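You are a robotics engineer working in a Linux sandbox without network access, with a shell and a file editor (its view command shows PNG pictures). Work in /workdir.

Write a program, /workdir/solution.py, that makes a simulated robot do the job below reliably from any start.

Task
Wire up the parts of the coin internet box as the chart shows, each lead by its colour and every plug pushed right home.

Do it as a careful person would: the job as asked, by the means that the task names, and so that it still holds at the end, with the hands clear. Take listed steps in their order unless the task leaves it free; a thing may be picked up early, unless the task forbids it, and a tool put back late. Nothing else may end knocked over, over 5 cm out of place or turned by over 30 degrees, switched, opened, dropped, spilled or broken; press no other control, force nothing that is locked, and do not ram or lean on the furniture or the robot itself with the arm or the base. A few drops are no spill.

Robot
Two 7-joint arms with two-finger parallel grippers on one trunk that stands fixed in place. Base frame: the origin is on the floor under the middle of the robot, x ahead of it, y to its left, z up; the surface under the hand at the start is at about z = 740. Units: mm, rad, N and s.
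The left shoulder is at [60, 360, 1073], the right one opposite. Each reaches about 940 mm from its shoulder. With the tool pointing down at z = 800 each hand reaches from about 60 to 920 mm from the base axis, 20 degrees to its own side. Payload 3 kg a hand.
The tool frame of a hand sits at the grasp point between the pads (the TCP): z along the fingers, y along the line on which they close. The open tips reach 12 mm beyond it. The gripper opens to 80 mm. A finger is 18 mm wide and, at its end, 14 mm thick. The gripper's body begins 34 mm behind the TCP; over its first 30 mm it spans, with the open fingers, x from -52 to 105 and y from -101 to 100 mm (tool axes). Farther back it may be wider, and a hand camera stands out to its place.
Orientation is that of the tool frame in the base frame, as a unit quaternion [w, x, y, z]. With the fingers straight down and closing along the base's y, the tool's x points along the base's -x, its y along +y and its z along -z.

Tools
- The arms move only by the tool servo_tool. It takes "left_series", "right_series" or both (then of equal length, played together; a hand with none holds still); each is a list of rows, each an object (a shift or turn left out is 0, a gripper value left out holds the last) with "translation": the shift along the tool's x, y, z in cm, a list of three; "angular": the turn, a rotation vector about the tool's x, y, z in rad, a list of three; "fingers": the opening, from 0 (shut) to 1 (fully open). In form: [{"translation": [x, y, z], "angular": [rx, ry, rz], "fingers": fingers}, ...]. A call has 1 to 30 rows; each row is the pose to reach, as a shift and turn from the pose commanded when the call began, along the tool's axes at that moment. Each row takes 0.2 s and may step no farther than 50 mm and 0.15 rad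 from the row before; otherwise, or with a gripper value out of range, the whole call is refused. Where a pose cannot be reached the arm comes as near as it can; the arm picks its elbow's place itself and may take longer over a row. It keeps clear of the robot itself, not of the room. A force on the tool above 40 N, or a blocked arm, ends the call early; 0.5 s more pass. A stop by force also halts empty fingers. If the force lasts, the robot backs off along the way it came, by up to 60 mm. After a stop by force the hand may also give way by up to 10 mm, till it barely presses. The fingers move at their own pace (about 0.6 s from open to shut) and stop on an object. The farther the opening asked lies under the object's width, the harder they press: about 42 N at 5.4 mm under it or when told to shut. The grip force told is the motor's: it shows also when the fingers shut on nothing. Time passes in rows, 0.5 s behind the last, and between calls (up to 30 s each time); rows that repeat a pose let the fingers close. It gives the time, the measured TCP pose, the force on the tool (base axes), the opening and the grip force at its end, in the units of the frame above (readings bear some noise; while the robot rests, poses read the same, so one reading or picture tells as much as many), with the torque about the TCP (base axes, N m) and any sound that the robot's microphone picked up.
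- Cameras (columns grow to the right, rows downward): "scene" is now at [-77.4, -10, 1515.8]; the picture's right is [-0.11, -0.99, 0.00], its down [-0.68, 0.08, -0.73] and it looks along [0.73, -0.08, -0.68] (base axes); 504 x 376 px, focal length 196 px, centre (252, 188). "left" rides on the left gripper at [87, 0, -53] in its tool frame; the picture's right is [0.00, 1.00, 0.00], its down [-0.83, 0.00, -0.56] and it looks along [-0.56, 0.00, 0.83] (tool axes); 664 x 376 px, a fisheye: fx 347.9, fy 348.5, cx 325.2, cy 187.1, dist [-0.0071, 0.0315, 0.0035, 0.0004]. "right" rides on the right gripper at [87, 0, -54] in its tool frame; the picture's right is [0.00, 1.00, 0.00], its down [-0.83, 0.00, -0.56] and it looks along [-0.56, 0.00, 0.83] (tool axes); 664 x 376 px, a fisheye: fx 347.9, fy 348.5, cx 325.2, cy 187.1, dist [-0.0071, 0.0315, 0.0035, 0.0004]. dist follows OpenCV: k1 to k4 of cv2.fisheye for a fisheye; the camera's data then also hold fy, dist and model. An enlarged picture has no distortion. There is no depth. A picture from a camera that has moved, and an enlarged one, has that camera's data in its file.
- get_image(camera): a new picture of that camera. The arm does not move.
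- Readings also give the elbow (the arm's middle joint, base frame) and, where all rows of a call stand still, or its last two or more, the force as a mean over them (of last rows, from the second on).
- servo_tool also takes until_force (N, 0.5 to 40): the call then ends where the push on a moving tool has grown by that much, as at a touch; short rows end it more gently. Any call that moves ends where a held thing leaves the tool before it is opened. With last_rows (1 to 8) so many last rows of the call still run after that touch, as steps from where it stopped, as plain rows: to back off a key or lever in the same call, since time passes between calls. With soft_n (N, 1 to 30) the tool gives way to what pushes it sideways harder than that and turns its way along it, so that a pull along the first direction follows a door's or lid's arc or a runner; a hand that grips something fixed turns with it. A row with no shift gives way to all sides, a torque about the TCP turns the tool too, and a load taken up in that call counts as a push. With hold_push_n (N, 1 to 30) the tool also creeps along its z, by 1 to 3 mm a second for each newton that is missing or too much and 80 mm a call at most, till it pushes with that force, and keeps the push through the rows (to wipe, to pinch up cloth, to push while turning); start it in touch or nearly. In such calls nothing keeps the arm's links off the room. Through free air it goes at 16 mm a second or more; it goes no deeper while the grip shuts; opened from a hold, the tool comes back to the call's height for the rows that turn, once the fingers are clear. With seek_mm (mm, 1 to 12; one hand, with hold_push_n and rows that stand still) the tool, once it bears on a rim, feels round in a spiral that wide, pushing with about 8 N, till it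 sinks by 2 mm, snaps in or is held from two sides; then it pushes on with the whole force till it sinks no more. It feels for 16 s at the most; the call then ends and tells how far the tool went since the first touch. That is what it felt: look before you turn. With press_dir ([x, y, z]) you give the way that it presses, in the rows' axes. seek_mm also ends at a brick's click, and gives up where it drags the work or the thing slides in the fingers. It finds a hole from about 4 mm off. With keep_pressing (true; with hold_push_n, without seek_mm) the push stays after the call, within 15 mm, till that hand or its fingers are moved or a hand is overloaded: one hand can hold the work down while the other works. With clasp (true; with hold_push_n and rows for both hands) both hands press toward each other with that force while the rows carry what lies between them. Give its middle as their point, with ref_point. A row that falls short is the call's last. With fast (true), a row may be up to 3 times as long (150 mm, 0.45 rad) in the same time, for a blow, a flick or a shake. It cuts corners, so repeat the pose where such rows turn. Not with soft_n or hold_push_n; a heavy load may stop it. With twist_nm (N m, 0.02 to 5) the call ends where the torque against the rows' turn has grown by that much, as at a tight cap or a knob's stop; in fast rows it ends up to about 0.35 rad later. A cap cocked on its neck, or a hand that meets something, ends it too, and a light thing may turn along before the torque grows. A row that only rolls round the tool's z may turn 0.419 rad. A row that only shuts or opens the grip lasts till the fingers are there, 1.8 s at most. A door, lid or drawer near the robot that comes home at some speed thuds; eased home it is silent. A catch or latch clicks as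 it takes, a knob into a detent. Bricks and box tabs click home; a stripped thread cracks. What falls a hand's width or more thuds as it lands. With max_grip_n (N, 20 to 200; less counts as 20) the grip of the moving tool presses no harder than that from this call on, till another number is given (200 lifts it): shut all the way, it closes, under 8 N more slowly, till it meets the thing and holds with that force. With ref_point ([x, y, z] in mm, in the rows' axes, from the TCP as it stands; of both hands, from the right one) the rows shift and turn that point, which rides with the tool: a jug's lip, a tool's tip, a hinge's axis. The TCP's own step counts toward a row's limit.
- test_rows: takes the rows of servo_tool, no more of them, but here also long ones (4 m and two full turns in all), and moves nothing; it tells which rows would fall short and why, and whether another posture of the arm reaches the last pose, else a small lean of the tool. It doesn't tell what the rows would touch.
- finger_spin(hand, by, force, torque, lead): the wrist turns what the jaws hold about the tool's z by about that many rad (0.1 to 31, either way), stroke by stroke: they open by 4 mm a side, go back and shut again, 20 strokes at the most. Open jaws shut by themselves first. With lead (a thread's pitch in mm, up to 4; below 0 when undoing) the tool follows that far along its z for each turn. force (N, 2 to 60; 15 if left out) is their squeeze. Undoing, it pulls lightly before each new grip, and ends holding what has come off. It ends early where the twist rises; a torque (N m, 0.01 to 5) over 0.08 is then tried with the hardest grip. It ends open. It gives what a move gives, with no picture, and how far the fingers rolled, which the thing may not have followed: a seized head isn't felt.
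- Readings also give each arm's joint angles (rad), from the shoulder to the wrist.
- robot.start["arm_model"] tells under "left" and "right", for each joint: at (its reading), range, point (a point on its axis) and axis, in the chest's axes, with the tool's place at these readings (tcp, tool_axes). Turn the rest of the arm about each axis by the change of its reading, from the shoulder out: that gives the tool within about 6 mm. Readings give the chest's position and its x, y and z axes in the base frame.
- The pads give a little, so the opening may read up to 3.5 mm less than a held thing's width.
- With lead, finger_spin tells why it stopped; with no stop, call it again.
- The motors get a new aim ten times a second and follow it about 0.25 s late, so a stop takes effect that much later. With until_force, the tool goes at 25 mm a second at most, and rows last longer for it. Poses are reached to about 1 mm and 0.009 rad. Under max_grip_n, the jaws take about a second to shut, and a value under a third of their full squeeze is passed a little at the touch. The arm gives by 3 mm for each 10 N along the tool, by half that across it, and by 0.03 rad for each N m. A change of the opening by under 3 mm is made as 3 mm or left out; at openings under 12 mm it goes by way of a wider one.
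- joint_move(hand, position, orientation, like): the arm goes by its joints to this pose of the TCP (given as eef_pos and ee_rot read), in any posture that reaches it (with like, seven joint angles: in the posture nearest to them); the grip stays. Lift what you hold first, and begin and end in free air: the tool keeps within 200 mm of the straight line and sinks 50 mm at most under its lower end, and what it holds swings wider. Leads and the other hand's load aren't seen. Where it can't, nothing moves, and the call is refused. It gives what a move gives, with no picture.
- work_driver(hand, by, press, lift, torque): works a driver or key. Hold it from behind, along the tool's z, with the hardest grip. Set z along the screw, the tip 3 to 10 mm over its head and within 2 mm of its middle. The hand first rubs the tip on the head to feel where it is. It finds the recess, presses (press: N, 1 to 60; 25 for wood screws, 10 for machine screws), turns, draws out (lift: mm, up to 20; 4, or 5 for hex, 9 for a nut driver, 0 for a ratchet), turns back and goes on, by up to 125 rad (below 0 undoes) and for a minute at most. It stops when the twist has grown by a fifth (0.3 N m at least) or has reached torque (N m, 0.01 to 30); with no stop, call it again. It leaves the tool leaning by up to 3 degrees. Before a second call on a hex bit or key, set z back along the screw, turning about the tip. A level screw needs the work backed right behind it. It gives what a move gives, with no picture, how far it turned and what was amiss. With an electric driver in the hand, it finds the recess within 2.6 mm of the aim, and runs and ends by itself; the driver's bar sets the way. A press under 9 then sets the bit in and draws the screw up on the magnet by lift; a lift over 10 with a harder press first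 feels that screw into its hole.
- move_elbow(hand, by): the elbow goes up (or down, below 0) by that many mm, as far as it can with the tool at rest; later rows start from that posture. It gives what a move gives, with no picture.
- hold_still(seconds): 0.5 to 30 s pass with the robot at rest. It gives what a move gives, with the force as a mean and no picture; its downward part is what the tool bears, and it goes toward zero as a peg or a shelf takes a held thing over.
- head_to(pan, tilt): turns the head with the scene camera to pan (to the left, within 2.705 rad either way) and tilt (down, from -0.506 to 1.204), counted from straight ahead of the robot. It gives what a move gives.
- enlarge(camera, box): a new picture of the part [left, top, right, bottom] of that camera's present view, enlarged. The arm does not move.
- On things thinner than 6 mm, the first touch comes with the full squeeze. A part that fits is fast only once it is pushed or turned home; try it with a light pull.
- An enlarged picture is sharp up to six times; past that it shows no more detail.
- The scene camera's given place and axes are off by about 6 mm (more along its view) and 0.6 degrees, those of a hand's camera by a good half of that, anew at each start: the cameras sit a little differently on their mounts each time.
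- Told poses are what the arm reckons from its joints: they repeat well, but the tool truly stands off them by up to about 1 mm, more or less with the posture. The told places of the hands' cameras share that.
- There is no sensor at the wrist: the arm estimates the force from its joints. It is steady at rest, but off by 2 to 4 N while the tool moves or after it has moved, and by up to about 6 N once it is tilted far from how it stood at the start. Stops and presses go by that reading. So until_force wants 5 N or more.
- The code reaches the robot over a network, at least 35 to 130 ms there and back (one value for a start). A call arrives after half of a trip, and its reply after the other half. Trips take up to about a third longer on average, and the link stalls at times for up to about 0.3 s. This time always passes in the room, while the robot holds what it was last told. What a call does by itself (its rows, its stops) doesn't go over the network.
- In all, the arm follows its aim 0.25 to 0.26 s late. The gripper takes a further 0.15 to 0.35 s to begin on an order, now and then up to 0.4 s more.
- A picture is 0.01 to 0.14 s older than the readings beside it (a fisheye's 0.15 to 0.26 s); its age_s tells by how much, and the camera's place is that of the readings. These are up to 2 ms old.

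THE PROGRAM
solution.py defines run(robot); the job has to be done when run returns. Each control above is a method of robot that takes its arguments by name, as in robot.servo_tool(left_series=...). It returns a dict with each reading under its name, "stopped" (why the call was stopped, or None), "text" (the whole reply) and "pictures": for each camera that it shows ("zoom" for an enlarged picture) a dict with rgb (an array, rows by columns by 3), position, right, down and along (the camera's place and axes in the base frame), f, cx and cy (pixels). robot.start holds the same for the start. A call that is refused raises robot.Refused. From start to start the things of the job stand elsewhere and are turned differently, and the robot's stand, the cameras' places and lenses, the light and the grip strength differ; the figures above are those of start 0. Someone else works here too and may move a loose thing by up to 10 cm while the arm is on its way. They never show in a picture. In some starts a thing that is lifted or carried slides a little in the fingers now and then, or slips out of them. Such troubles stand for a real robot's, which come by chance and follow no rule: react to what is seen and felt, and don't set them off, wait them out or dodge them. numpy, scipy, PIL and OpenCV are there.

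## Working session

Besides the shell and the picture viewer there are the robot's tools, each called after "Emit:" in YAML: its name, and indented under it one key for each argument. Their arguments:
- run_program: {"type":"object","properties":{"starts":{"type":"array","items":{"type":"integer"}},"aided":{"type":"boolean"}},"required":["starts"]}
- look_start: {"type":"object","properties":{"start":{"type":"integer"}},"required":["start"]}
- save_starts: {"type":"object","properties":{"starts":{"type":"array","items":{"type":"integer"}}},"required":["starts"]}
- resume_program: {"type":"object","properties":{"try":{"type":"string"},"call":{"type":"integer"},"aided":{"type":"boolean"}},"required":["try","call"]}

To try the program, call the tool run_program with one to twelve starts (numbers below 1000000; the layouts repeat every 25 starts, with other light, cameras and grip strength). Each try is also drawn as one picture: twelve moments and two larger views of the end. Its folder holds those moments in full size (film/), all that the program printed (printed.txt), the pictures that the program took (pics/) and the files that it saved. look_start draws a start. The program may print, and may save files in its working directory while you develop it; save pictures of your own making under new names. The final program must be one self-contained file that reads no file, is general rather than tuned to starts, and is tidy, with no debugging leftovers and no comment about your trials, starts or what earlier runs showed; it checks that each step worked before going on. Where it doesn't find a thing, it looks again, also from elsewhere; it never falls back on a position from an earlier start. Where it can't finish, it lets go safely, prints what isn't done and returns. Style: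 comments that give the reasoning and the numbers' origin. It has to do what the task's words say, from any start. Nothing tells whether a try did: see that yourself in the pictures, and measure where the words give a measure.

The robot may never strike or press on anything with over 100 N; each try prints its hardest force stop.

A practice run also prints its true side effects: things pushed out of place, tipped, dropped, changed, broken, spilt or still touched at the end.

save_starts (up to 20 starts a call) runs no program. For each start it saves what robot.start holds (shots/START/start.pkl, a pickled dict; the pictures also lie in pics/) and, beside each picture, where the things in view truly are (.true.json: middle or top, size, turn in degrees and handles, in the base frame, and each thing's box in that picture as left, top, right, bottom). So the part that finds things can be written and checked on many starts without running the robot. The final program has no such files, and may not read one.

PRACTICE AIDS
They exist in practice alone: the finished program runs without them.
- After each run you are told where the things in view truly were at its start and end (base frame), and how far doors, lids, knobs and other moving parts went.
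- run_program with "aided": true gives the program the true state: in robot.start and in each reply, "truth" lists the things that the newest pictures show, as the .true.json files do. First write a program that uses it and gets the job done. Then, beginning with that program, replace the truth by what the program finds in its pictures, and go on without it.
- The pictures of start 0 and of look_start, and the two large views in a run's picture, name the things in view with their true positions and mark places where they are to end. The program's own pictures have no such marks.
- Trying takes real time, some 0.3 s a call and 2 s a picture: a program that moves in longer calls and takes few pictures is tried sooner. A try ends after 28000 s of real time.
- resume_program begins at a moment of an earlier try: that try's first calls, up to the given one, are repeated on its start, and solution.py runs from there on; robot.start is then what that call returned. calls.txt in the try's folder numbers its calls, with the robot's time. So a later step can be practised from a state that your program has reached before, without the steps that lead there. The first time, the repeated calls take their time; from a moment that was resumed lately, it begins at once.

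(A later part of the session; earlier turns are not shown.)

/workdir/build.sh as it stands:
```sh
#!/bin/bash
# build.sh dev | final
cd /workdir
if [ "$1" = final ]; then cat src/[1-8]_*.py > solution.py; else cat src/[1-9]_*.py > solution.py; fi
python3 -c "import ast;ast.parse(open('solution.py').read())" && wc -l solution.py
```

```bash
cd /workdir && cat src/7_work.py src/9_dev.py
```

```text
# ---------------------------------------------------------------- the steps

GENTLE = (9.0, 18.0)  # N; pushes that leave the plug as it is in the jaws, even on a socket's rim
FIRM = (27.0, 33.0)  # N; a latch takes 5 to 25, a stop overshoots by 3, and the robot stops at 40
UNDER = 16.0  # a plug held this far under its socket leaves the socket in view
HIGH = 215.0  # from this height on, the whole hand is over the tallest box
MOST_STEPS = 50
# Ways to slip out from under a hooked lead, as changes of pose: back, to each side, and turning.
ESCAPES = ((-10, 0, 0, 0, 0), (-70, 0, 0, 0, 0), (-20, 90, 0, 0, 0), (-20, -150, 0, 0, 0),
           (-20, 60, 0, 50, -30), (0, 0, 0, -100, 0))


def other(hand):
    return HANDS[1 - HANDS.index(hand)]


def parked(arms, hand):
    """High up before its own shoulder, out of the other arm's way."""
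    return np.r_[-230.0, arms.shoulder(hand)[1] + 70 * SIDE[hand], 400.0, 0.0, -20.0]


def come_closer(arms, table, step):
    """Parks the other hand and looks at the grip from near by, as steeply as the arm's reach allows."""
    hand, spot = step.hand, np.r_[step.pose[:2], 6.0]
    views = [camera_facing(spot, 300, pitch, above=14) for pitch in (-12, -4, 4, 12, 20)]
    views = [np.r_[min(view[0], -70), view[1], max(view[2], HIGH), view[3:]] for view in views]
    view = min(views, key=lambda view: arms.strain(hand, view))
    arms.move({other(hand): [parked(arms, other(hand))]})
    arms.move({hand: [view]}, rest=True)
    if step.action != "press":
        table.look_closer(hand, spot, step.plug)


def check_reach(arms, step):
    goal = home_pose(step) if isinstance(step.goal, Socket) else step.goal
    if not arms.can_follow(step.hand, [way_down(step.pose)[0], step.pose, shifted(goal, x=-30, z=20), goal]):
        raise Setback(f"the {step.plug.colour} lead is out of the {step.hand} arm's reach")


def take(arms, step):
    """Comes down round the plug or cable, feeling its way, and shuts lightly.  Returns the opening."""
    hand, above = step.hand, way_down(step.pose)
    arms.move({hand: [np.r_[min(above[0][0], OPEN_X - 25), above[0][1], HIGH, above[0][3:]]]}, step.opening, rest=True)
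    arms.move({hand: above})
    # The pads should end a little over the table.  For a cable they go as low as they can,
    # which may be on another cable that runs under it.
    deeper, higher = (0.6, 6.0) if step.action in BY_CABLE else (0.0, 2.5)
    arms.feel(hand, shifted(step.pose, z=-deeper), TOUCH, 2.0)
    if arms.tool(hand)[0][2] > step.pose[2] + higher:
        raise Setback(f"the fingers landed on something by the {step.plug.colour} lead")
    return arms.grip(hand, 0, 20)


def put_down(arms, hand, pose, opening):
    """Lowers what the hand holds till it touches the table, and lets go."""
    arms.feel(hand, shifted(pose, z=0.5), TOUCH, 2.0)
    arms.grip(hand, opening)


def relocate(arms, step):
    """Moves a plug, by itself or by its cable.  A light grip is enough for that."""
    hand, width = step.hand, take(arms, step)
    # A pinch reads 27 on the body and up to 52 on tip and cone.  A cable reads 3, and its cone up to 8.
    if not (1 < width < (9 if step.action == "haul" else 6) if step.action in BY_CABLE else width > 20):
        raise Setback(f"the grip on the {step.plug.colour} lead reads {width:.1f} mm")
    arms.move({hand: step.way}, until_force=SNAG)
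    put_down(arms, hand, step.goal, step.opening)


def push(arms, hand, home, forces):
    """Pushes the held plug toward home with one force after another; returns whether its latch clicked.

    A plug may sit some mm off along the fingers, so a push ends by force, not at a place.
    """
    for force in forces:
        # The arm gives 1 mm for 3.3 N, so the hand itself never gets more than 4 mm past home.
        arms.feel(hand, shifted(home, x=4 + force / 3.3), force, 13 / force)
        if "snap" in str(arms.reading.get("heard")):
            return True
        if arms.opening(hand) < 8:
            raise Setback("the plug slipped out of the jaws")
    return False


def draw_back(arms, hand, x):
    """Draws the held plug straight back to that x, if it is farther in."""
    pose = arms.pose(hand)
    if pose[0] > x + 3:
        arms.feel(hand, np.r_[x, pose[1:]], 35.0, 2.0)
        arms.arrived(hand)


def insert(arms, hand, homes, tip):
    """Feels for the hole at each of the home poses in turn; returns the one at which the plug latched, or None.

    On the rim a plug stops a tip's length short of home.  In the hole it gets as far
    as the latch, 4 to 6 mm short, and only there is it pushed firmly.
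    """
    def poke(home):
        draw_back(arms, hand, home[0] - tip - 8)
        arms.move({hand: [shifted(home, x=-tip - 8)]})
        return push(arms, hand, home, GENTLE)

    shorts = []
    for home in homes:
        if poke(home):
            return home
        shorts.append(home[0] - arms.tool(hand)[0][0])
        if min(shorts) < max(tip, *shorts) - 2.5:
            deepest = homes[np.argmin(shorts)]
            return deepest if (deepest is not home and poke(deepest)) or push(arms, hand, deepest, FIRM) else None
    return None


def aim_at(arms, hand, plug, socket, hold):
    """Home poses to try, the likeliest first, from one picture of both the held plug and its socket."""
    (place, axes), pitch = arms.tool(hand), arms.pose(hand)[4]
    view = arms.look(hand, seated(socket).place - (20, 0, 7), 26)
    target, hole = seated(socket).place, find_socket(view, socket, (3, 3))
    if hole is not None:
        target += hole - (0, socket.y, SOCKET_Z)
    held = Plug(plug.colour, plug.kind, place + axes @ hold, 0.0)
    rear = find_rear_edge(view, held)
    front = find_front_edge(view, held, socket, rear)
    # A plug whose cable held its back up was taken nose down; the hand leans to level it.
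    # The two edges give the tilt about 1 degree too large, and a hole takes 3 degrees.
    droop = np.degrees(np.arctan((rear - front) / (2 * HALF_BODY - 1))) - 1
    droop = min(droop, 12) if droop > 3 else 0
    seen = pose_with(hold + (front + HALF_BODY * np.tan(np.radians(droop))) * axes[2], target, 0.0, pitch + droop)
    # The jaws centre a plug sideways, but its height in them may be 6 mm off.  In case
    # the picture misleads, other heights follow; a hole takes 1.5 mm either way.
    rises = sorted((front + 2.2 * n for n in range(-6, 7) if n or droop), key=abs)[:5]
    return [seen, *(pose_with(hold + rise * axes[2], target, 0.0, pitch) for rise in rises)]


def plug_in(arms, step):
    """Takes a plug from the table, or one that is half in, and pushes it home."""
    hand, plug, socket = step.hand, step.plug, step.goal
    take(arms, step)  # a plug that lies tilted tumbles into place, which would jolt the hand at the full squeeze
    width = arms.grip(hand, 0)
    if abs(width + 0.8 - plug.kind.width) > 1.3:  # the pads give 0.8
        arms.tried.discard(socket)
        on_side = abs(width + 0.8 - plug.kind.height) < 0.7
        raise (OnItsSide if on_side else Setback)(f"the grip on the {plug.colour} plug reads {width:.1f} mm")
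    hold = hold_of(plug, arms.pose(hand))
    home = pose_with(hold, seated(socket).place, 0.0, step.pose[4])
    ready = shifted(home, x=-plug.kind.tip - 8, z=-UNDER)
    if step.action == "plug in":
        arms.move({hand: way_to_socket(arms.pose(hand), ready)}, until_force=SNAG)
    latched_at = home if step.action == "press" and push(arms, hand, home, GENTLE + FIRM) else None
    for _ in range(2):
        if latched_at is None:
            draw_back(arms, hand, ready[0])
            arms.move({hand: [ready]}, rest=True, until_force=SNAG)
            if abs(arms.opening(hand) - width) > 1:
                raise Setback(f"the {plug.colour} plug slipped")
            arms.tried.add(socket)
            latched_at = insert(arms, hand, aim_at(arms, hand, plug, socket, hold), plug.kind.tip)
    if latched_at is None:
        draw_back(arms, hand, ready[0])
        raise Setback(f"the {plug.colour} plug did not latch in {socket.name}")
    arms.seated.add(socket)
    arms.latches[socket] += 1
    push(arms, hand, latched_at, GENTLE[1:])  # a latch clicks 2 mm before the plug is right home
    # Take the push off before the jaws open, or the hand would spring into the box.
    arms.servo({hand: [np.r_[arms.tool(hand)[0][0] - 0.5, latched_at[1:]]] * 2})
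    arms.grip(hand, plug.kind.width + 10)
    arms.move({hand: [shifted(arms.pose(hand), x=-3, z=14), shifted(arms.pose(hand), x=-15, z=35)]},
              but=socket, until_force=SNAG)


def let_go(arms, step):
    """After a setback: lays whatever the hand still holds back where it came from, and opens it."""
    hand, pose = step.hand, arms.pose(step.hand)
    if arms.reading[f"{hand}_gripper_force"] < 5:
        return
    rest = step.pose
    if step.action == "press":  # it came from the socket; it goes on the table before it
        rest = np.r_[OPEN_X, rest[1], rest[2] - SOCKET_Z + 6.5, rest[3:]]
    try:
        if arms.opening(hand) > 1 and np.linalg.norm((pose - step.pose)[:3]) > 6:
            level = rest[2] + (CARRY if isinstance(step.goal, Socket) else SHIFT)
            out = np.r_[min(pose[0], -95 if abs(pose[3]) < 30 else OPEN_X - 8), pose[1], level, pose[3:]]
            over = np.r_[min(rest[0] - 6, OPEN_X - 8), rest[1], level, rest[3:]]
            if np.linalg.norm((pose - rest)[:2]) < 15:
                out = over = pose
            arms.move({hand: [out, over, *way_down(rest)[1:]]}, until_force=SNAG + 6)
            put_down(arms, hand, rest, step.opening)
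    finally:
        arms.grip(hand, step.opening)


def lift_clear(arms, hand, force):
    """Takes an empty hand up out of the leads, unless one pulls on it with that force."""
    pose = arms.pose(hand)
    if pose[2] < 75:
        arms.move({hand: [shifted(pose, x=-3, z=14), np.r_[pose[0] - 10, pose[1], 80, pose[3:]]]}, until_force=force)
    if pose[2] < HIGH - 5:
        # Wide open, the fingers can't carry a plug off between them.
        top = np.r_[min(pose[0] - 20, OPEN_X - 25), pose[1], max(pose[2], 150), pose[3:]]
        arms.move({hand: [top, np.r_[top[:2], HIGH, top[3:]]]}, FULL_OPENING, until_force=force)


def rise(arms, hand):
    """Lifts the hand clear.  If it has hooked a lead, it slackens that and slips out to some side."""
    for escape in ESCAPES:
        try:
            return lift_clear(arms, hand, SNAG)
        except Setback as setback:
            print("Setback:", setback)
        pose = arms.pose(hand)
        low = np.r_[pose[:2], min(pose[2] + 14, 85), pose[3:]]
        with contextlib.suppress(Setback):
            arms.move({hand: [low, low + escape]}, 30 if pose[2] > 75 else None, until_force=SNAG)
    return lift_clear(arms, hand, 30)  # at worst that pulls a plug out, which the next look shows


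def stand_over_table(arms, postures):
    """Brings both hands to their survey poses, undoing any twist that the arms have taken on."""
    for hand in HANDS:
        rise(arms, hand)
    try:
        arms.move({hand: [survey_pose(hand)] for hand in HANDS}, FULL_OPENING, rest=True)
        twisted = [hand for hand in postures if np.abs(arms.joints(hand) - postures[hand]).max() > 1.0]
    except Setback:
        twisted = list(postures)
    for hand in twisted:
        arms.take_posture(hand, survey_pose(hand), postures[hand])
    if twisted:
        arms.move({hand: [survey_pose(hand)] for hand in HANDS}, rest=True)


def wire_up(arms):
    arms.move({hand: [survey_pose(hand)] for hand in HANDS}, rest=True)
    postures, history, edge, idle = {hand: arms.joints(hand) for hand in HANDS}, [], None, 0
    while len(history) < MOST_STEPS and idle < 3:
        table = Table(arms, edge)
        if len(arms.seated) == len(SOCKETS):
            return
        planner, edge = Planner(table, history), table.edge
        step = planner.choose()
        if step is None:
            idle += 1
        else:
            try:
                come_closer(arms, table, step)
                step = planner.revise(step)
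                check_reach(arms, step)
                (plug_in if isinstance(step.goal, Socket) else relocate)(arms, step)
            except (Setback, arms.robot.Refused) as setback:
                print("Setback:", setback)
                with contextlib.suppress(Setback):
                    let_go(arms, step)
                if isinstance(setback, OnItsSide):
                    step = step._replace(action="on its side")
            history.append(step)
        stand_over_table(arms, postures)


def run(robot):
    arms = Arms(robot)
    try:
        calibrate(arms)
        wire_up(arms)
    except (Setback, robot.Refused) as setback:
        print("Stopped:", setback)
    undone = [socket.name for socket in SOCKETS if socket not in arms.seated]
    print("Not plugged in: " + ", ".join(undone) if undone else "All nine plugs are home.")


# ---- dev wrapper (not in the final file)
import pickle as _pk, time as _t, traceback as _tb
_LOG = open('log.txt', 'w'); _echo = print; _PICS = []; _T0 = _t.time()
def print(*a): _echo(f'[{_N[0]}]', *a, file=_LOG, flush=True)
_N = [0]; _TRUTH = [None]; _ARMS = [None]
class _Proxy:
    def __init__(s, r): s._r = r; s.start = r.start; s.Refused = r.Refused
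    def __getattr__(s, name):
        f = getattr(s._r, name)
        def g(**k):
            r = f(**k); _N[0] += 1
            if 'truth' in r and name == 'enlarge': _TRUTH[0] = r['truth']
            if 'short' in r['text'] and name != 'test_rows': print('   text:', r['text'][:300].replace('\n', ' '))
            if name == 'test_rows':
                if 'short' in r['text']: print('   test:', r['text'][:230])
            elif name != 'enlarge':
                h = [x[:-7] for x in k if x.endswith('_series')] or [k.get('hand', 'left')]
                o = {a: b for a, b in k.items() if not a.endswith('_series') and a != 'press_dir'}
                n = len(k.get(h[0] + '_series', []))
                a = _ARMS[0]; p = (np.array(r[h[0] + '_eef_pos']) - a.origin) @ turn(a.yaw)
                print('   .', name[:5], h[0][0] * len(h), n, o or '', p.round(1).tolist(), 'F', r[h[0] + '_contact_force'], 'o', r[h[0] + '_opening'], r.get('heard') or '', (r['stopped'] or '').replace('the force on the tool', 'F').replace('changed by as much as was asked', 'asked').split(';')[0][11:80], 't', r['clock'], 'J', np.round(r[h[0] + '_joint angles'][4:], 1).tolist())
            return r
        return g
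_ai = Arms.__init__
def _init(s, r): _ai(s, r); _ARMS[0] = s
Arms.__init__ = _init
_look = Arms.look
def _look2(s, hand, target, span):
    v = _look(s, hand, target, span)
    p = {k: v.picture[k] for k in ('f', 'cx', 'cy')}
    _PICS.append(dict(n=_N[0], hand=hand, target=np.array(target, float), span=span, pic=p, jpg=None, eye=v.eye, axes=v.axes, tool=s.tool(hand), opening=s.opening(hand), origin=s.origin.copy(), yaw=s.yaw, seated=[k.name for k in s.seated], truth=_TRUTH[0], mount=s.mount[hand].copy()))
    return v
Arms.look = _look2
_ti = Table.__init__
def _ti2(s, *a, **k):
    _ti(s, *a, **k)
    print('TABLE', ' '.join(f"{p.colour[0]}{'U' if p.kind == USB else ''}({p.place[0]:.0f},{p.place[1]:.0f}|{p.heading:.0f}|{p.match:.1f})" for p in sorted(s.plugs, key=lambda p: (p.colour, p.place[1]))), 'MISSING' * (len(s.plugs) < len(s.open)), '|', ' '.join(_G)); _G.clear()
Table.__init__ = _ti2
_cal = calibrate
def calibrate(arms):
    _cal(arms); print('CAL', arms.origin.round(1), round(arms.yaw, 2), arms.mount['left'].round(1), arms.mount['right'].round(1))
_run = run
_rev = Planner.revise
def _show(tag, s):
    print(tag, s.action, s.plug.colour, s.hand, s.plug.place[:2].round().tolist(), round(s.plug.heading), 'pose', s.pose.round().tolist(), 'o', round(s.opening), 'c', round(s.cost, 1), s.goal.name if isinstance(s.goal, Socket) else s.goal.round().tolist())
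def _rev2(p, s):
    try: s = _rev(p, s)
    except Setback: _show('PLANNED', s); raise
    _show('STEP', s); return s
Planner.revise = _rev2
_aim = aim_at
def aim_at(arms, hand, plug, socket, hold):
    hs = _aim(arms, hand, plug, socket, hold); h = hs[0]; n = pose_with(hold, seated(socket).place, 0.0, arms.pose(hand)[4])
    print('hole', (h - n)[1:3].round(1), 'home', h[0].round(1), 'hold', hold.round(1), 'droop', round(h[4] - n[4], 1)); return hs
_fis = find_in_socket; _G = []
def find_in_socket(c, s):
    g = _fis(c, s); _G.append(f'{s.colour[0]}{s.y}:{g}'); return g
def run(robot):
    try: _run(_Proxy(robot))
    except BaseException:
        print(_tb.format_exc()); _echo('CRASH', _tb.format_exc()[-200:])
    finally:
        print('real', round(_t.time() - _T0)); _pk.dump(_PICS, open('log.pkl', 'wb'))
```

```bash
cd /workdir && ./build.sh dev && cp -r src src_v5
```

```text
1951 solution.py
```

Emit:
run_program:
  starts: [174,155,171,150,151,152,153,154,156,157,159,162]
  aided: true

```text
start 174: the program ran to its end; ended at 794 s after 377 calls; force stops 0; side effects: none; picture: runs/019_start174/film.png
truly, at the start (base frame, mm): blue lead middle [623.0, 129.0, 746.0]; blue plug middle [658.0, 292.0, 746.0], turned -9.0 degrees; blue plug middle [551.0, -15.0, 727.0], turned 134.0 degrees; yellow lead middle [617.0, -210.0, 742.0]; yellow plug middle [596.0, 86.0, 746.0], turned 3.0 degrees; yellow plug middle [637.0, -507.0, 746.0], turned -176.0 degrees; white lead middle [720.0, -232.0, 743.0]; white plug middle [714.0, -76.0, 746.0], turned 2.0 degrees; white plug middle [726.0, -387.0, 746.0], turned -178.0 degrees; red lead middle [700.0, -346.0, 743.0]; red plug middle [669.0, -194.0, 746.0], turned 11.0 degrees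; red plug middle [731.0, -499.0, 746.0], turned -169.0 degrees; grey lead middle [736.0, 196.0, 746.0]; grey plug middle [749.0, 46.0, 746.0], turned 175.0 degrees
truly, at the end (base frame, mm): blue lead middle [693.0, 85.0, 769.0]; blue plug middle [777.0, 165.0, 783.0], turned -90.0 degrees; blue plug middle [777.0, 11.0, 783.0], turned -90.0 degrees; yellow lead middle [657.0, -240.0, 756.0]; yellow plug middle [777.0, -41.0, 783.0], turned -90.0 degrees; yellow plug middle [777.0, -430.0, 783.0], turned -91.0 degrees; white lead middle [693.0, -149.0, 771.0]; white plug middle [776.0, -93.0, 783.0], turned -90.0 degrees; white plug middle [775.0, -197.0, 783.0], turned -90.0 degrees; red lead middle [694.0, -318.0, 771.0]; red plug middle [776.0, -253.0, 783.0], turned -90.0 degrees; red plug middle [776.0, -370.0, 783.0], turned -90.0 degrees; grey lead middle [733.0, 178.0, 758.0]; grey plug middle [778.0, 63.0, 783.0], turned -90.0 degrees

start 155: the program ran to its end; ended at 1591 s after 720 calls; force stops 0; side effects: none; picture: runs/019_start155/film.png
truly, at the start (base frame, mm): blue lead middle [727.0, 55.0, 744.0]; blue plug middle [767.0, 206.0, 746.0], turned 6.0 degrees; blue plug middle [619.0, -68.0, 746.0], turned 132.0 degrees; yellow lead middle [748.0, -134.0, 743.0]; yellow plug middle [735.0, 162.0, 746.0], turned 8.0 degrees; yellow plug middle [750.0, -431.0, 746.0], turned -180.0 degrees; white lead middle [733.0, -150.0, 744.0]; white plug middle [772.0, 0.0, 747.0], turned -18.0 degrees; white plug middle [693.0, -300.0, 746.0], turned 164.0 degrees; red lead middle [645.0, -216.0, 743.0]; red plug middle [656.0, -61.0, 746.0], turned -5.0 degrees; red plug middle [633.0, -372.0, 746.0], turned 175.0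 degrees; grey lead middle [725.0, 214.0, 746.0]; grey plug middle [690.0, 54.0, 746.0], turned 180.0 degrees
truly, at the end (base frame, mm): blue lead middle [696.0, 129.0, 763.0]; blue plug middle [777.0, 215.0, 783.0], turned -89.0 degrees; blue plug middle [777.0, 61.0, 782.0], turned -90.0 degrees; yellow lead middle [661.0, -197.0, 755.0]; yellow plug middle [777.0, 9.0, 783.0], turned -90.0 degrees; yellow plug middle [777.0, -380.0, 783.0], turned -90.0 degrees; white lead middle [719.0, -95.0, 776.0]; white plug middle [776.0, -43.0, 783.0], turned 90.0 degrees; white plug middle [773.0, -146.0, 783.0], turned -94.0 degrees; red lead middle [694.0, -268.0, 770.0]; red plug middle [776.0, -203.0, 783.0], turned -90.0 degrees; red plug middle [776.0, -320.0, 783.0], turned -90.0 degrees; grey lead middle [728.0, 221.0, 765.0]; grey plug middle [778.0, 113.0, 783.0], turned -90.0 degrees

start 171: the program ran to its end; ended at 1000 s after 426 calls; force stops 0; side effects: none; picture: runs/019_start171/film.png
truly, at the start (base frame, mm): blue lead middle [735.0, 161.0, 743.0]; blue plug middle [717.0, 327.0, 746.0], turned 7.0 degrees; blue plug middle [754.0, -5.0, 746.0], turned -173.0 degrees; yellow lead middle [613.0, -177.0, 742.0]; yellow plug middle [628.0, 120.0, 746.0], turned -3.0 degrees; yellow plug middle [597.0, -474.0, 746.0], turned 177.0 degrees; white lead middle [708.0, -297.0, 743.0]; white plug middle [691.0, -142.0, 746.0], turned 6.0 degrees; white plug middle [725.0, -452.0, 746.0], turned -174.0 degrees; red lead middle [748.0, -398.0, 743.0]; red plug middle [740.0, -243.0, 746.0], turned 2.0 degrees; red plug middle [755.0, -554.0, 746.0], turned -178.0 degrees; grey lead middle [732.0, 106.0, 747.0]; grey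 plug middle [695.0, -55.0, 746.0], turned 173.0 degrees
truly, at the end (base frame, mm): blue lead middle [741.0, 78.0, 807.0]; blue plug middle [777.0, 115.0, 783.0], turned 89.0 degrees; blue plug middle [777.0, -38.0, 784.0], turned -92.0 degrees; yellow lead middle [657.0, -287.0, 755.0]; yellow plug middle [777.0, -91.0, 783.0], turned -89.0 degrees; yellow plug middle [777.0, -480.0, 783.0], turned -91.0 degrees; white lead middle [746.0, -168.0, 814.0]; white plug middle [775.0, -144.0, 783.0], turned 92.0 degrees; white plug middle [775.0, -247.0, 783.0], turned -89.0 degrees; red lead middle [695.0, -363.0, 769.0]; red plug middle [776.0, -303.0, 783.0], turned -90.0 degrees; red plug middle [776.0, -420.0, 783.0], turned -90.0 degrees; grey lead middle [729.0, 119.0, 756.0]; grey plug middle [778.0, 13.0, 783.0], turned -90.0 degrees

start 150: the program ran to its end; ended at 832 s after 375 calls; force stops 1, the hardest at 43 N; side effects: none; picture: runs/019_start150/film.png
truly, at the start (base frame, mm): blue lead middle [683.0, 119.0, 743.0]; blue plug middle [681.0, 287.0, 746.0], turned 1.0 degrees; blue plug middle [685.0, -48.0, 746.0], turned -179.0 degrees; yellow lead middle [625.0, -140.0, 742.0]; yellow plug middle [634.0, 157.0, 746.0], turned -2.0 degrees; yellow plug middle [615.0, -438.0, 746.0], turned 178.0 degrees; white lead middle [761.0, -274.0, 743.0]; white plug middle [749.0, -120.0, 746.0], turned 9.0 degrees; white plug middle [766.0, -429.0, 746.0], turned -177.0 degrees; red lead middle [734.0, -385.0, 743.0]; red plug middle [752.0, -230.0, 746.0], turned -6.0 degrees; red plug middle [713.0, -539.0, 746.0], turned 172.0 degrees; grey lead middle [738.0, 184.0, 746.0]; grey plug middle [748.0, 28.0, 746.0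], turned 180.0 degrees
truly, at the end (base frame, mm): blue lead middle [692.0, 83.0, 771.0]; blue plug middle [777.0, 165.0, 783.0], turned -90.0 degrees; blue plug middle [777.0, 11.0, 783.0], turned -90.0 degrees; yellow lead middle [656.0, -238.0, 755.0]; yellow plug middle [777.0, -41.0, 783.0], turned -90.0 degrees; yellow plug middle [777.0, -430.0, 782.0], turned -90.0 degrees; white lead middle [750.0, -119.0, 782.0]; white plug middle [776.0, -93.0, 783.0], turned 90.0 degrees; white plug middle [775.0, -197.0, 783.0], turned -91.0 degrees; red lead middle [695.0, -319.0, 770.0]; red plug middle [776.0, -253.0, 783.0], turned -90.0 degrees; red plug middle [776.0, -370.0, 783.0], turned -90.0 degrees; grey lead middle [733.0, 177.0, 757.0]; grey plug middle [778.0, 63.0, 783.0], turned -90.0 degrees

start 151: the program ran to its end; ended at 1818 s after 1080 calls; force stops 0; side effects: none; picture: runs/019_start151/film.png
truly, at the start (base frame, mm): blue lead middle [628.0, 33.0, 743.0]; blue plug middle [658.0, 198.0, 746.0], turned -9.0 degrees; blue plug middle [602.0, -132.0, 746.0], turned 173.0 degrees; yellow lead middle [622.0, -298.0, 742.0]; yellow plug middle [634.0, -1.0, 746.0], turned -7.0 degrees; yellow plug middle [618.0, -596.0, 746.0], turned 179.0 degrees; white lead middle [711.0, -209.0, 743.0]; white plug middle [687.0, -55.0, 746.0], turned 8.0 degrees; white plug middle [735.0, -363.0, 746.0], turned -172.0 degrees; red lead middle [745.0, -445.0, 743.0]; red plug middle [772.0, -292.0, 746.0], turned -10.0 degrees; red plug middle [718.0, -599.0, 746.0], turned 170.0 degrees; grey lead middle [743.0, 136.0, 746.0]; grey plug middle [755.0, -19.0, 746.0], turned 175.0 degrees
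truly, at the end (base frame, mm): blue lead middle [693.0, 33.0, 769.0]; blue plug middle [777.0, 115.0, 783.0], turned -90.0 degrees; blue plug middle [777.0, -39.0, 783.0], turned -90.0 degrees; yellow lead middle [656.0, -293.0, 758.0]; yellow plug middle [776.0, -92.0, 783.0], turned -88.0 degrees; yellow plug middle [777.0, -480.0, 783.0], turned -91.0 degrees; white lead middle [703.0, -224.0, 774.0]; white plug middle [775.0, -144.0, 783.0], turned -88.0 degrees; white plug middle [774.0, -248.0, 783.0], turned -86.0 degrees; red lead middle [694.0, -368.0, 771.0]; red plug middle [776.0, -303.0, 783.0], turned -90.0 degrees; red plug middle [776.0, -420.0, 783.0], turned -90.0 degrees; grey lead middle [734.0, 127.0, 757.0]; grey plug middle [778.0, 13.0, 783.0], turned -90.0 degrees

start 152: the program ran to its end; ended at 896 s after 406 calls; force stops 0; side effects: none; picture: runs/019_start152/film.png
truly, at the start (base frame, mm): blue lead middle [685.0, 176.0, 743.0]; blue plug middle [706.0, 342.0, 746.0], turned -7.0 degrees; blue plug middle [665.0, 10.0, 746.0], turned 173.0 degrees; yellow lead middle [636.0, -111.0, 742.0]; yellow plug middle [634.0, 187.0, 746.0], turned 0.0 degrees; yellow plug middle [638.0, -408.0, 746.0], turned -180.0 degrees; white lead middle [718.0, -240.0, 743.0]; white plug middle [666.0, -93.0, 746.0], turned 18.0 degrees; white plug middle [772.0, -386.0, 747.0], turned -160.0 degrees; red lead middle [761.0, -358.0, 743.0]; red plug middle [778.0, -204.0, 746.0], turned -5.0 degrees; red plug middle [747.0, -513.0, 746.0], turned 176.0 degrees; grey lead middle [723.0, 208.0, 746.0]; grey plug middle [708.0, 55.0, 746.0], turned 175.0 degrees
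truly, at the end (base frame, mm): blue lead middle [694.0, 84.0, 765.0]; blue plug middle [777.0, 165.0, 783.0], turned -90.0 degrees; blue plug middle [777.0, 11.0, 783.0], turned -90.0 degrees; yellow lead middle [656.0, -238.0, 755.0]; yellow plug middle [777.0, -41.0, 783.0], turned -89.0 degrees; yellow plug middle [777.0, -430.0, 782.0], turned -90.0 degrees; white lead middle [694.0, -152.0, 769.0]; white plug middle [776.0, -93.0, 783.0], turned -90.0 degrees; white plug middle [775.0, -197.0, 783.0], turned -90.0 degrees; red lead middle [694.0, -319.0, 771.0]; red plug middle [776.0, -253.0, 783.0], turned -90.0 degrees; red plug middle [776.0, -370.0, 783.0], turned -90.0 degrees; grey lead middle [734.0, 179.0, 758.0]; grey plug middle [778.0, 63.0, 783.0], turned -90.0 degrees

start 153: the program ran to its end; ended at 849 s after 376 calls; force stops 0; side effects: none; picture: runs/019_start153/film.png
truly, at the start (base frame, mm): blue lead middle [657.0, 154.0, 743.0]; blue plug middle [637.0, 321.0, 746.0], turned 7.0 degrees; blue plug middle [676.0, -12.0, 746.0], turned -173.0 degrees; yellow lead middle [628.0, -108.0, 742.0]; yellow plug middle [648.0, 188.0, 746.0], turned -4.0 degrees; yellow plug middle [608.0, -405.0, 746.0], turned 176.0 degrees; white lead middle [719.0, -158.0, 743.0]; white plug middle [724.0, -3.0, 746.0], turned -3.0 degrees; white plug middle [713.0, -313.0, 746.0], turned 176.0 degrees; red lead middle [691.0, -276.0, 743.0]; red plug middle [647.0, -127.0, 746.0], turned 17.0 degrees; red plug middle [742.0, -423.0, 746.0], turned -160.0 degrees; grey lead middle [727.0, 256.0, 746.0]; grey plug middle [743.0, 111.0, 746.0], turned -178.0 degrees
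truly, at the end (base frame, mm): blue lead middle [693.0, 133.0, 769.0]; blue plug middle [777.0, 215.0, 783.0], turned -89.0 degrees; blue plug middle [777.0, 61.0, 783.0], turned -90.0 degrees; yellow lead middle [657.0, -185.0, 754.0]; yellow plug middle [777.0, 9.0, 783.0], turned -89.0 degrees; yellow plug middle [777.0, -380.0, 783.0], turned -90.0 degrees; white lead middle [696.0, -105.0, 775.0]; white plug middle [775.0, -43.0, 783.0], turned -90.0 degrees; white plug middle [775.0, -147.0, 783.0], turned -90.0 degrees; red lead middle [695.0, -269.0, 769.0]; red plug middle [775.0, -203.0, 782.0], turned -90.0 degrees; red plug middle [776.0, -320.0, 783.0], turned -90.0 degrees; grey lead middle [731.0, 227.0, 759.0]; grey plug middle [778.0, 113.0, 783.0], turned -90.0 degrees

start 154: the program ran to its end; ended at 2210 s after 1227 calls; force stops 0; side effects: none; picture: runs/019_start154/film.png
truly, at the start (base frame, mm): blue lead middle [769.0, 56.0, 743.0]; blue plug middle [766.0, 224.0, 746.0], turned 1.0 degrees; blue plug middle [771.0, -111.0, 746.0], turned -179.0 degrees; yellow lead middle [601.0, -225.0, 742.0]; yellow plug middle [600.0, 72.0, 746.0], turned 0.0 degrees; yellow plug middle [602.0, -523.0, 746.0], turned -180.0 degrees; white lead middle [722.0, -354.0, 743.0]; white plug middle [682.0, -203.0, 746.0], turned 14.0 degrees; white plug middle [762.0, -504.0, 746.0], turned -166.0 degrees; red lead middle [644.0, -446.0, 743.0]; red plug middle [651.0, -290.0, 746.0], turned -3.0 degrees; red plug middle [637.0, -601.0, 746.0], turned 177.0 degrees; grey lead middle [737.0, 53.0, 746.0]; grey plug middle [712.0, -109.0, 746.0], turned -178.0 degrees
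truly, at the end (base frame, mm): blue lead middle [694.0, -20.0, 768.0]; blue plug middle [777.0, 65.0, 783.0], turned -90.0 degrees; blue plug middle [777.0, -89.0, 783.0], turned -90.0 degrees; yellow lead middle [659.0, -349.0, 757.0]; yellow plug middle [776.0, -142.0, 783.0], turned -87.0 degrees; yellow plug middle [777.0, -529.0, 783.0], turned -92.0 degrees; white lead middle [693.0, -250.0, 776.0]; white plug middle [776.0, -193.0, 783.0], turned -90.0 degrees; white plug middle [775.0, -297.0, 783.0], turned -89.0 degrees; red lead middle [694.0, -418.0, 769.0]; red plug middle [775.0, -353.0, 782.0], turned -90.0 degrees; red plug middle [776.0, -470.0, 783.0], turned -90.0 degrees; grey lead middle [729.0, 68.0, 756.0]; grey plug middle [778.0, -37.0, 783.0], turned -90.0 degrees

start 156: the program ran to its end; ended at 784 s after 362 calls; force stops 0; side effects: none; picture: runs/019_start156/film.png
truly, at the start (base frame, mm): blue lead middle [643.0, 119.0, 743.0]; blue plug middle [641.0, 286.0, 746.0], turned 1.0 degrees; blue plug middle [645.0, -48.0, 746.0], turned -179.0 degrees; yellow lead middle [735.0, -191.0, 742.0]; yellow plug middle [744.0, 107.0, 746.0], turned -2.0 degrees; yellow plug middle [725.0, -488.0, 746.0], turned 178.0 degrees; white lead middle [762.0, -184.0, 743.0]; white plug middle [760.0, -28.0, 746.0], turned 1.0 degrees; white plug middle [765.0, -339.0, 746.0], turned -179.0 degrees; red lead middle [653.0, -288.0, 743.0]; red plug middle [663.0, -133.0, 746.0], turned -4.0 degrees; red plug middle [643.0, -443.0, 746.0], turned 176.0 degrees; grey lead middle [729.0, 180.0, 746.0]; grey plug middle [720.0, 21.0, 746.0], turned -180.0 degrees
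truly, at the end (base frame, mm): blue lead middle [693.0, 83.0, 769.0]; blue plug middle [777.0, 165.0, 783.0], turned -90.0 degrees; blue plug middle [777.0, 11.0, 783.0], turned -90.0 degrees; yellow lead middle [657.0, -240.0, 756.0]; yellow plug middle [777.0, -41.0, 783.0], turned -90.0 degrees; yellow plug middle [777.0, -430.0, 783.0], turned -90.0 degrees; white lead middle [693.0, -151.0, 771.0]; white plug middle [776.0, -93.0, 783.0], turned -90.0 degrees; white plug middle [775.0, -198.0, 783.0], turned -88.0 degrees; red lead middle [694.0, -318.0, 771.0]; red plug middle [776.0, -253.0, 783.0], turned -90.0 degrees; red plug middle [776.0, -370.0, 783.0], turned -90.0 degrees; grey lead middle [732.0, 176.0, 758.0]; grey plug middle [778.0, 63.0, 783.0], turned -90.0 degrees

start 157: the program ran to its end; ended at 658 s after 303 calls; force stops 0; side effects: none; picture: runs/019_start157/film.png
truly, at the start (base frame, mm): blue lead middle [665.0, 175.0, 743.0]; blue plug middle [678.0, 341.0, 746.0], turned -4.0 degrees; blue plug middle [652.0, 8.0, 746.0], turned 176.0 degrees; yellow lead middle [628.0, -161.0, 742.0]; yellow plug middle [627.0, 136.0, 746.0], turned 0.0 degrees; yellow plug middle [630.0, -459.0, 746.0], turned -180.0 degrees; white lead middle [684.0, -219.0, 743.0]; white plug middle [656.0, -73.0, 746.0], turned 26.0 degrees; white plug middle [646.0, -366.0, 746.0], turned 152.0 degrees; red lead middle [713.0, -326.0, 744.0]; red plug middle [652.0, -185.0, 747.0], turned 30.0 degrees; red plug middle [756.0, -475.0, 746.0], turned -165.0 degrees; grey lead middle [714.0, 194.0, 746.0]; grey plug middle [687.0, 39.0, 746.0], turned 178.0 degrees
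truly, at the end (base frame, mm): blue lead middle [699.0, 93.0, 765.0]; blue plug middle [777.0, 165.0, 783.0], turned -90.0 degrees; blue plug middle [777.0, 11.0, 783.0], turned -90.0 degrees; yellow lead middle [657.0, -238.0, 756.0]; yellow plug middle [777.0, -41.0, 783.0], turned -90.0 degrees; yellow plug middle [777.0, -430.0, 783.0], turned -90.0 degrees; white lead middle [693.0, -150.0, 771.0]; white plug middle [776.0, -93.0, 783.0], turned -90.0 degrees; white plug middle [775.0, -197.0, 783.0], turned -90.0 degrees; red lead middle [694.0, -315.0, 770.0]; red plug middle [776.0, -253.0, 783.0], turned -90.0 degrees; red plug middle [776.0, -370.0, 783.0], turned -90.0 degrees; grey lead middle [732.0, 177.0, 759.0]; grey plug middle [778.0, 63.0, 783.0], turned -90.0 degrees

start 159: the program ran to its end; ended at 837 s after 438 calls; force stops 0; side effects: none; picture: runs/019_start159/film.png
truly, at the start (base frame, mm): blue lead middle [692.0, 79.0, 743.0]; blue plug middle [726.0, 243.0, 746.0], turned -11.0 degrees; blue plug middle [658.0, -85.0, 746.0], turned 169.0 degrees; yellow lead middle [636.0, -360.0, 742.0]; yellow plug middle [617.0, -63.0, 746.0], turned 4.0 degrees; yellow plug middle [655.0, -657.0, 746.0], turned -176.0 degrees; white lead middle [702.0, -305.0, 743.0]; white plug middle [685.0, -151.0, 746.0], turned 6.0 degrees; white plug middle [719.0, -460.0, 746.0], turned -174.0 degrees; red lead middle [754.0, -328.0, 743.0]; red plug middle [755.0, -173.0, 746.0], turned -1.0 degrees; red plug middle [752.0, -484.0, 746.0], turned 179.0 degrees; grey lead middle [732.0, 98.0, 747.0]; grey plug middle [748.0, -52.0, 746.0], turned -177.0 degrees
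truly, at the end (base frame, mm): blue lead middle [693.0, -16.0, 768.0]; blue plug middle [777.0, 65.0, 783.0], turned -90.0 degrees; blue plug middle [777.0, -89.0, 783.0], turned -90.0 degrees; yellow lead middle [660.0, -344.0, 755.0]; yellow plug middle [777.0, -141.0, 783.0], turned -90.0 degrees; yellow plug middle [777.0, -530.0, 783.0], turned -90.0 degrees; white lead middle [634.0, -235.0, 755.0]; white plug middle [776.0, -193.0, 783.0], turned -90.0 degrees; white plug middle [540.0, -280.0, 664.0], turned 128.0 degrees; red lead middle [694.0, -413.0, 771.0]; red plug middle [776.0, -353.0, 783.0], turned -90.0 degrees; red plug middle [776.0, -470.0, 783.0], turned -56.0 degrees; grey lead middle [732.0, 77.0, 758.0]; grey plug middle [778.0, -37.0, 783.0], turned -90.0 degrees

start 162: the program ran to its end; ended at 913 s after 412 calls; force stops 0; side effects: none; picture: runs/019_start162/film.png
truly, at the start (base frame, mm): blue lead middle [663.0, 41.0, 743.0]; blue plug middle [660.0, 208.0, 746.0], turned 1.0 degrees; blue plug middle [666.0, -126.0, 746.0], turned -179.0 degrees; yellow lead middle [605.0, -188.0, 742.0]; yellow plug middle [595.0, 109.0, 746.0], turned 2.0 degrees; yellow plug middle [615.0, -485.0, 746.0], turned -178.0 degrees; white lead middle [700.0, -263.0, 743.0]; white plug middle [699.0, -107.0, 746.0], turned 0.0 degrees; white plug middle [702.0, -418.0, 746.0], turned -180.0 degrees; red lead middle [677.0, -386.0, 743.0]; red plug middle [688.0, -231.0, 746.0], turned -5.0 degrees; red plug middle [666.0, -541.0, 746.0], turned 175.0 degrees; grey lead middle [740.0, 120.0, 746.0]; grey plug middle [739.0, -41.0, 746.0], turned -176.0 degrees
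truly, at the end (base frame, mm): blue lead middle [693.0, 33.0, 769.0]; blue plug middle [777.0, 115.0, 783.0], turned -89.0 degrees; blue plug middle [777.0, -39.0, 783.0], turned -90.0 degrees; yellow lead middle [657.0, -290.0, 756.0]; yellow plug middle [777.0, -91.0, 783.0], turned -90.0 degrees; yellow plug middle [777.0, -480.0, 783.0], turned -90.0 degrees; white lead middle [693.0, -203.0, 772.0]; white plug middle [776.0, -143.0, 783.0], turned -90.0 degrees; white plug middle [775.0, -247.0, 783.0], turned -90.0 degrees; red lead middle [710.0, -322.0, 771.0]; red plug middle [775.0, -302.0, 783.0], turned -94.0 degrees; red plug middle [775.0, -419.0, 783.0], turned -93.0 degrees; grey lead middle [733.0, 125.0, 757.0]; grey plug middle [778.0, 13.0, 783.0], turned -90.0 degrees
```

```bash
cd /workdir && cat dev/brief.sh dev/steps.sh && bash dev/steps.sh 019_start159 | cut -c1-200 | head -80
```

```text
#!/bin/bash
# brief.sh RUN : one line per step
for d in /workdir/runs/$1_start*; do echo "== $(basename $d) steps $(grep -c 'STEP' $d/log.txt) $(tail -1 $d/log.txt)"; grep -E 'Setback|MISSING|Stopped|PLANNED|Not plugged|All nine|Error|text:|STEP (tug|press)|limit' $d/log.txt | cut -c1-${2:-170}; done
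#!/bin/bash
# steps.sh RUN_startS [from] [to]: compact steps
grep -E 'STEP|Setback|PLANNED' /workdir/runs/$1/log.txt | sed 's/\.0\b//g; s/the force on the tool changed.*/asked/; s/; the commanded.*//; s/STEP //; s/, /,/g' | awk -v a=${2:-0} -v b=${3:-9999} '{n=substr($1,2)+0; if(n>=a&&n<=b) print}'
[24] fetch white right [-71,-345] -84 pose [-71,-345,23,6,25] o 64 c -10.1 [-144,-372,23,22,25]
[42] fetch blue left [-64,356] 79 pose [-64,356,23,-11,25] o 64 c -3 [-128,360,23,-22,25]
[60] plug in blue left [-126,361] 73 pose [-128,352,18,73,31] o 31 c 0.7 ANTENNA LAN
[85] fetch grey left [-42,66] -88 pose [-42,66,23,2,25] o 64 c -5 [-128,108,23,22,25]
[103] plug in grey left [-126,106] -92 pose [-126,110,17,-92,25] o 28 c 0 TIMER COIN
[128] plug in blue right [-129,25] -56 pose [-131,28,17,-56,25] o 31 c 0 TIMER ANT
[154] fetch red right [-34,-57] 90 pose [-34,-57,23,0,25] o 64 c -1.8 [-144,-12,23,-22,25]
[172] plug in red right [-144,-10] 84 pose [-145,-14,19,84,25] o 28 c 1.6 POWER UNIT 12V
[198] plug in red right [-59,-337] 6 pose [-63,-337,17,6,25] o 28 c 0 MODEM 12V
[223] plug in yellow right [-134,-539] -83 pose [-134,-535,17,-83,25] o 31 c 0 MODEM LAN
[249] plug in white right [-112,-73] 71 pose [-113,-77,17,71,25] o 28 c 0 TIMER 5V
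[276] fetch white right [-152,-313] -94 pose [-153,-313,24,-4,29] o 64 c -2.2 [-161,-241,24,22,29]
[294] plug in yellow right [-171,48] 95 pose [-171,41,18,95,28] o 31 c 0.3 TIMER NET
[319] fetch white right [-173,-240] -74 pose [-174,-240,23,16,25] o 64 c -4.9 [-136,-216,23,22,25]
[325] Setback: stopped in row 4 (right hand): the held thing left the tool
[340] PLANNED haul white right [-216,-149] 0 pose [-216,-149,13,32,0] o 24 c -3.7 [-144,-120,16,90,0]
[340] Setback: from near by,the white lead can't be gripped as planned
[353] PLANNED haul white right [-216,-148] 0 pose [-212,-144,13,27,0] o 24 c 0.6 [-144,-114,16,90,0]
[353] Setback: from near by,the white lead can't be gripped as planned
[366] PLANNED haul white right [-218,-145] 0 pose [-212,-144,13,37,0] o 24 c 5.6 [-144,-114,16,115,0]
[366] Setback: from near by,the white lead can't be gripped as planned
[379] PLANNED haul white right [-217,-148] 0 pose [-217,-148,13,50,0] o 24 c 7.3 [-144,-120,16,115,0]
[379] Setback: from near by,the white lead can't be gripped as planned
[392] PLANNED haul white right [-217,-148] 0 pose [-217,-148,13,0,0] o 24 c 9.6 [-144,-120,16,65,0]
[392] Setback: from near by,the white lead can't be gripped as planned
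[405] PLANNED haul white right [-217,-147] 0 pose [-217,-147,13,22,0] o 24 c 12.3 [-144,-120,16,90,0]
[405] Setback: from near by,the white lead can't be gripped as planned
```

```bash
cd /workdir && sed -n '/^\[31[0-9]\]/,/^\[341\]/p' runs/019_start159/log.txt | cut -c1-190 | head -50; tail -4 runs/019_start159/log.txt | cut -c1-200; cat dev/mosaic.py; cat dev/replay.py
```

```text
[310]    . servo r 4 {'until_force': 12.0} [-36.5, -26.2, 87.7] F [0.6, 0.9, -0.1] o 25.5   t 692.9 J [1.1, 0.3, -0.3]
[311]    . servo r 5 {'until_force': 12.0} [-138.4, -25.9, 213.8] F [0.7, -1.9, -0.7] o 79.6   t 700.8 J [0.9, 0.3, -0.2]
[312]    . servo ll 12  [-128.3, 172.5, 399.9] F [-0.2, -0.3, -1.3] o 80.0   t 703.7 J [0.4, 2.0, 0.4]
[316] TABLE wU(-174,-240|-74|1.1)  | b180:1.0 g78:-1.0 b26:0.5 y-26:-0.5 w-78:0.050000000000000044 r-238:0.050000000000000044 r-355:-0.19999999999999996 y-415:-1.0
[317]    . servo l 9  [-231.1, 544.7, 400.4] F [0.8, 0.5, -1.1] o 80.0   t 708.0 J [-0.0, 1.7, -0.1]
[318]    . servo r 8  [-143.8, -239.5, 232.1] F [-0.3, -0.5, -0.4] o 79.6   t 710.2 J [0.6, 1.3, -0.4]
[319] STEP fetch white right [-173.0, -240.0] -74 pose [-174.0, -240.0, 23.0, 16.0, 25.0] o 64 c -4.9 [-136.0, -216.0, 23.0, 22.0, 25.0]
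[321]    . servo r 9  [-209.0, -240.5, 214.2] F [1.0, -0.9, 0.0] o 63.6   t 713.0 J [0.7, 0.2, -0.9]
[322]    . servo r 6  [-173.6, -239.7, 37.0] F [0.9, 1.4, 0.0] o 63.6   t 715.2 J [1.8, 0.4, -1.7]
[323]    . servo r 8 {'until_force': 7.0} [-173.5, -240.1, 23.5] F [0.0, 2.3, 0.8] o 63.6   t 717.4 J [1.9, 0.4, -1.7]
[324]    . servo r 1 {'max_grip_n': 20} [-173.5, -240.1, 23.8] F [-0.1, 2.5, 1.0] o 46.2   t 719.0 J [1.9, 0.4, -1.7]
[325]    . servo r 6 {'until_force': 12.0} [-183.2, -238.9, 49.3] F [-0.6, -0.2, -0.7] o 38.4  row 4 (right hand): the held thing left the tool t 720.7 J [1.8, 0.4, -1.7]
[325] Setback: stopped in row 4 (right hand): the held thing left the tool; the commanded pose is now the measured one
[326]    . servo r 2 {'until_force': 12.0} [-193.9, -238.6, 80.2] F [0.5, -1.4, -1.4] o 0.0   t 722.6 J [1.7, 0.4, -1.7]
[327]    . servo r 4 {'until_force': 12.0} [-202.9, -238.9, 214.6] F [0.2, 0.4, 0.2] o 80.0   t 728.6 J [0.7, 0.2, -0.8]
[328]    . servo ll 12  [-128.8, 173.4, 400.3] F [-0.9, -0.7, 0.2] o 80.0   t 731.9 J [0.3, 2.0, 0.4]
[333]    . servo ll 6  [-220.5, 173.1, 307.6] F [0.9, -0.5, -2.6] o 80.0   t 735.3 J [0.1, 1.2, 0.4]
[337] TABLE  MISSING | b180:1.5 g78:0.5 b26:1.0 y-26:0.0 w-78:0.5 r-238:-0.7 r-355:-1.2 y-415:-2.0
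[338]    . servo l 9  [-230.1, 545.4, 399.2] F [-1.0, -0.2, -1.5] o 80.0   t 739.0 J [-0.0, 1.7, -0.2]
[339]    . servo r 9  [-185.7, -148.4, 232.9] F [-0.5, 0.7, -0.3] o 80.0   t 741.4 J [0.4, 1.2, -0.1]
[340] PLANNED haul white right [-216.0, -149.0] 0 pose [-216.0, -149.0, 13.0, 32.0, 0.0] o 24 c -3.7 [-144.0, -120.0, 16.0, 90.0, 0.0]
[340] Setback: from near by, the white lead can't be gripped as planned
[341]    . servo ll 12  [-127.3, 172.9, 400.1] F [0.8, 1.5, -1.7] o 80.0   t 744.9 J [0.4, 2.0, 0.4]
[437] TABLE  MISSING | b180:0.8 g78:0.0 b26:0.5 y-26:-0.5 w-78:0.30000000000000004 r-238:-0.5 r-355:-0.7 y-415:-1.0
[438]    . servo ll 6  [-126.6, 173.2, 399.9] F [-0.4, 0.3, -1.8] o 80.0   t 837.0 J [0.0, 2.0, 0.5]
[438] Not plugged in: POWER UNIT 5V
[438] real 1219
from lib import *
# mosaic.py RUN n1 n2 ... : the survey nearest before each call number, rectified
def mosaic(L,n):
    Q=[l for l in L if l['span']==185 and l['n']<=n and l['eye'][2]>430][-4:]
    out=None
    for l in Q:
        sh=S.Sheet(view(l),np.array([-105,-90,6.]),(0,-1,0),(-1,0,0),(1060,290),0.8)
        w=np.where(sh.seen,1/(1+np.abs(sh.points[...,1]-l['target'][1])),0)
        if out is None: out,W=sh.rgb.copy(),w
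        else: out[w>W]=sh.rgb[w>W];W=np.maximum(W,w)
    out=np.clip(out*120/np.median(out[...,0]),0,255).astype('uint8');cv2.putText(out,f'{Q[0]["run"]} {Q[-1]["n"]}',(5,350),0,.7,(255,255,0),2);return out
if __name__=='__main__':
    ims=[]
    for a in sys.argv[1:]:
        if 'start' in a: L=looks(a)
        else: ims.append(mosaic(L,int(a)))
    save(sheet(ims,1 if len(ims)<4 else 2,None if len(ims)<4 else 900))
from lib import *
class Fake(S.Arms):
    def __init__(s,L,n):
        Q=[l for l in L if l['span']==185 and l['n']<=n];k=max(i for i,l in enumerate(Q) if l['eye'][2]>430);s.Q=Q[k-3:]
        l=s.Q[0];s.origin,s.yaw,s.fixtures=l['origin'],l['yaw'],S.FIXTURES
        s.seated={k for k in S.SOCKETS if k.name in l['seated']};s.tried=set(s.seated);s.latches=S.Counter({k:1 for k in s.seated});s.k=0;s.near=[l for l in L if l['span']==75 and l['n']>s.Q[-1]['n']][:1]
    def move(s,*a,**k): pass
    def look(s,hand,target,span):
        if span==75: return view(s.near[0])
        l=s.Q[s.k%len(s.Q)];s.k+=1;return view(l)
def history(run,n):
    H=[]
    for t in open(f'runs/{run}/log.txt'):
        m=re.match(r'\[(\d+)\] (?:STEP|PLANNED) (plug in|\w+) (\w+) (\w+) (\[.*?\]) (\S+) pose (\[.*?\]) o (\d+)',t)
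        if m and int(m[1])<n: H.append(S.Step(0,m[2],S.Plug(m[3],None,[*eval(m[5]),6],float(m[6])),m[4],np.array(eval(m[7])),float(m[8]),None))
    return H
_L={}
def load(run,n):
    run=run.replace('s','_start') if 'start' not in run else run
    L=_L.setdefault(run,None) or looks(run);_L[run]=L;a=Fake(L,n);T=S.Table(a,-220.);return T,S.Planner(T,history(run,a.Q[0]['n']))
def show(k): return 'NONE' if not k else f"{k.action} {k.plug.colour} {k.hand} {k.plug.place[:2].round().astype(int).tolist()} c{k.cost:.1f} {k.pose.round().astype(int).tolist()} o{k.opening:.0f} {k.goal.name if isinstance(k.goal,S.Socket) else k.goal.round().astype(int).tolist()}"
def plugs(T): return ' '.join(f"{p.colour[0]}{'U'*(p.kind==S.USB)}({p.place[0]:.0f},{p.place[1]:.0f}|{p.heading:.0f}|{p.match:.1f}{'|c%.2f'%p.covered if p.covered>.02 else ''})" for p in sorted(T.plugs,key=lambda p:(p.colour,p.place[1])))
if __name__=='__main__':
    for a in sys.argv[1:]:
        if a=='-v': continue
        r,n=a.split(':');T,P=load(r,int(n));t0=time.time();st=P.choose()
        print(a,show(st),f'{time.time()-t0:.0f}s out {float(P.outlook.after()):.1f}')
        if '-v' in sys.argv:
            print('   ',plugs(T))
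            for p in T.plugs:
                s=P.socket_for(p);print('     ',p.colour,s.name,'trouble %.1f'%(P.outlook.starting_with(s)-P.outlook.after()),'gain %.1f'%P.prospects(s).min(),show(P.plug_in(p)))
```

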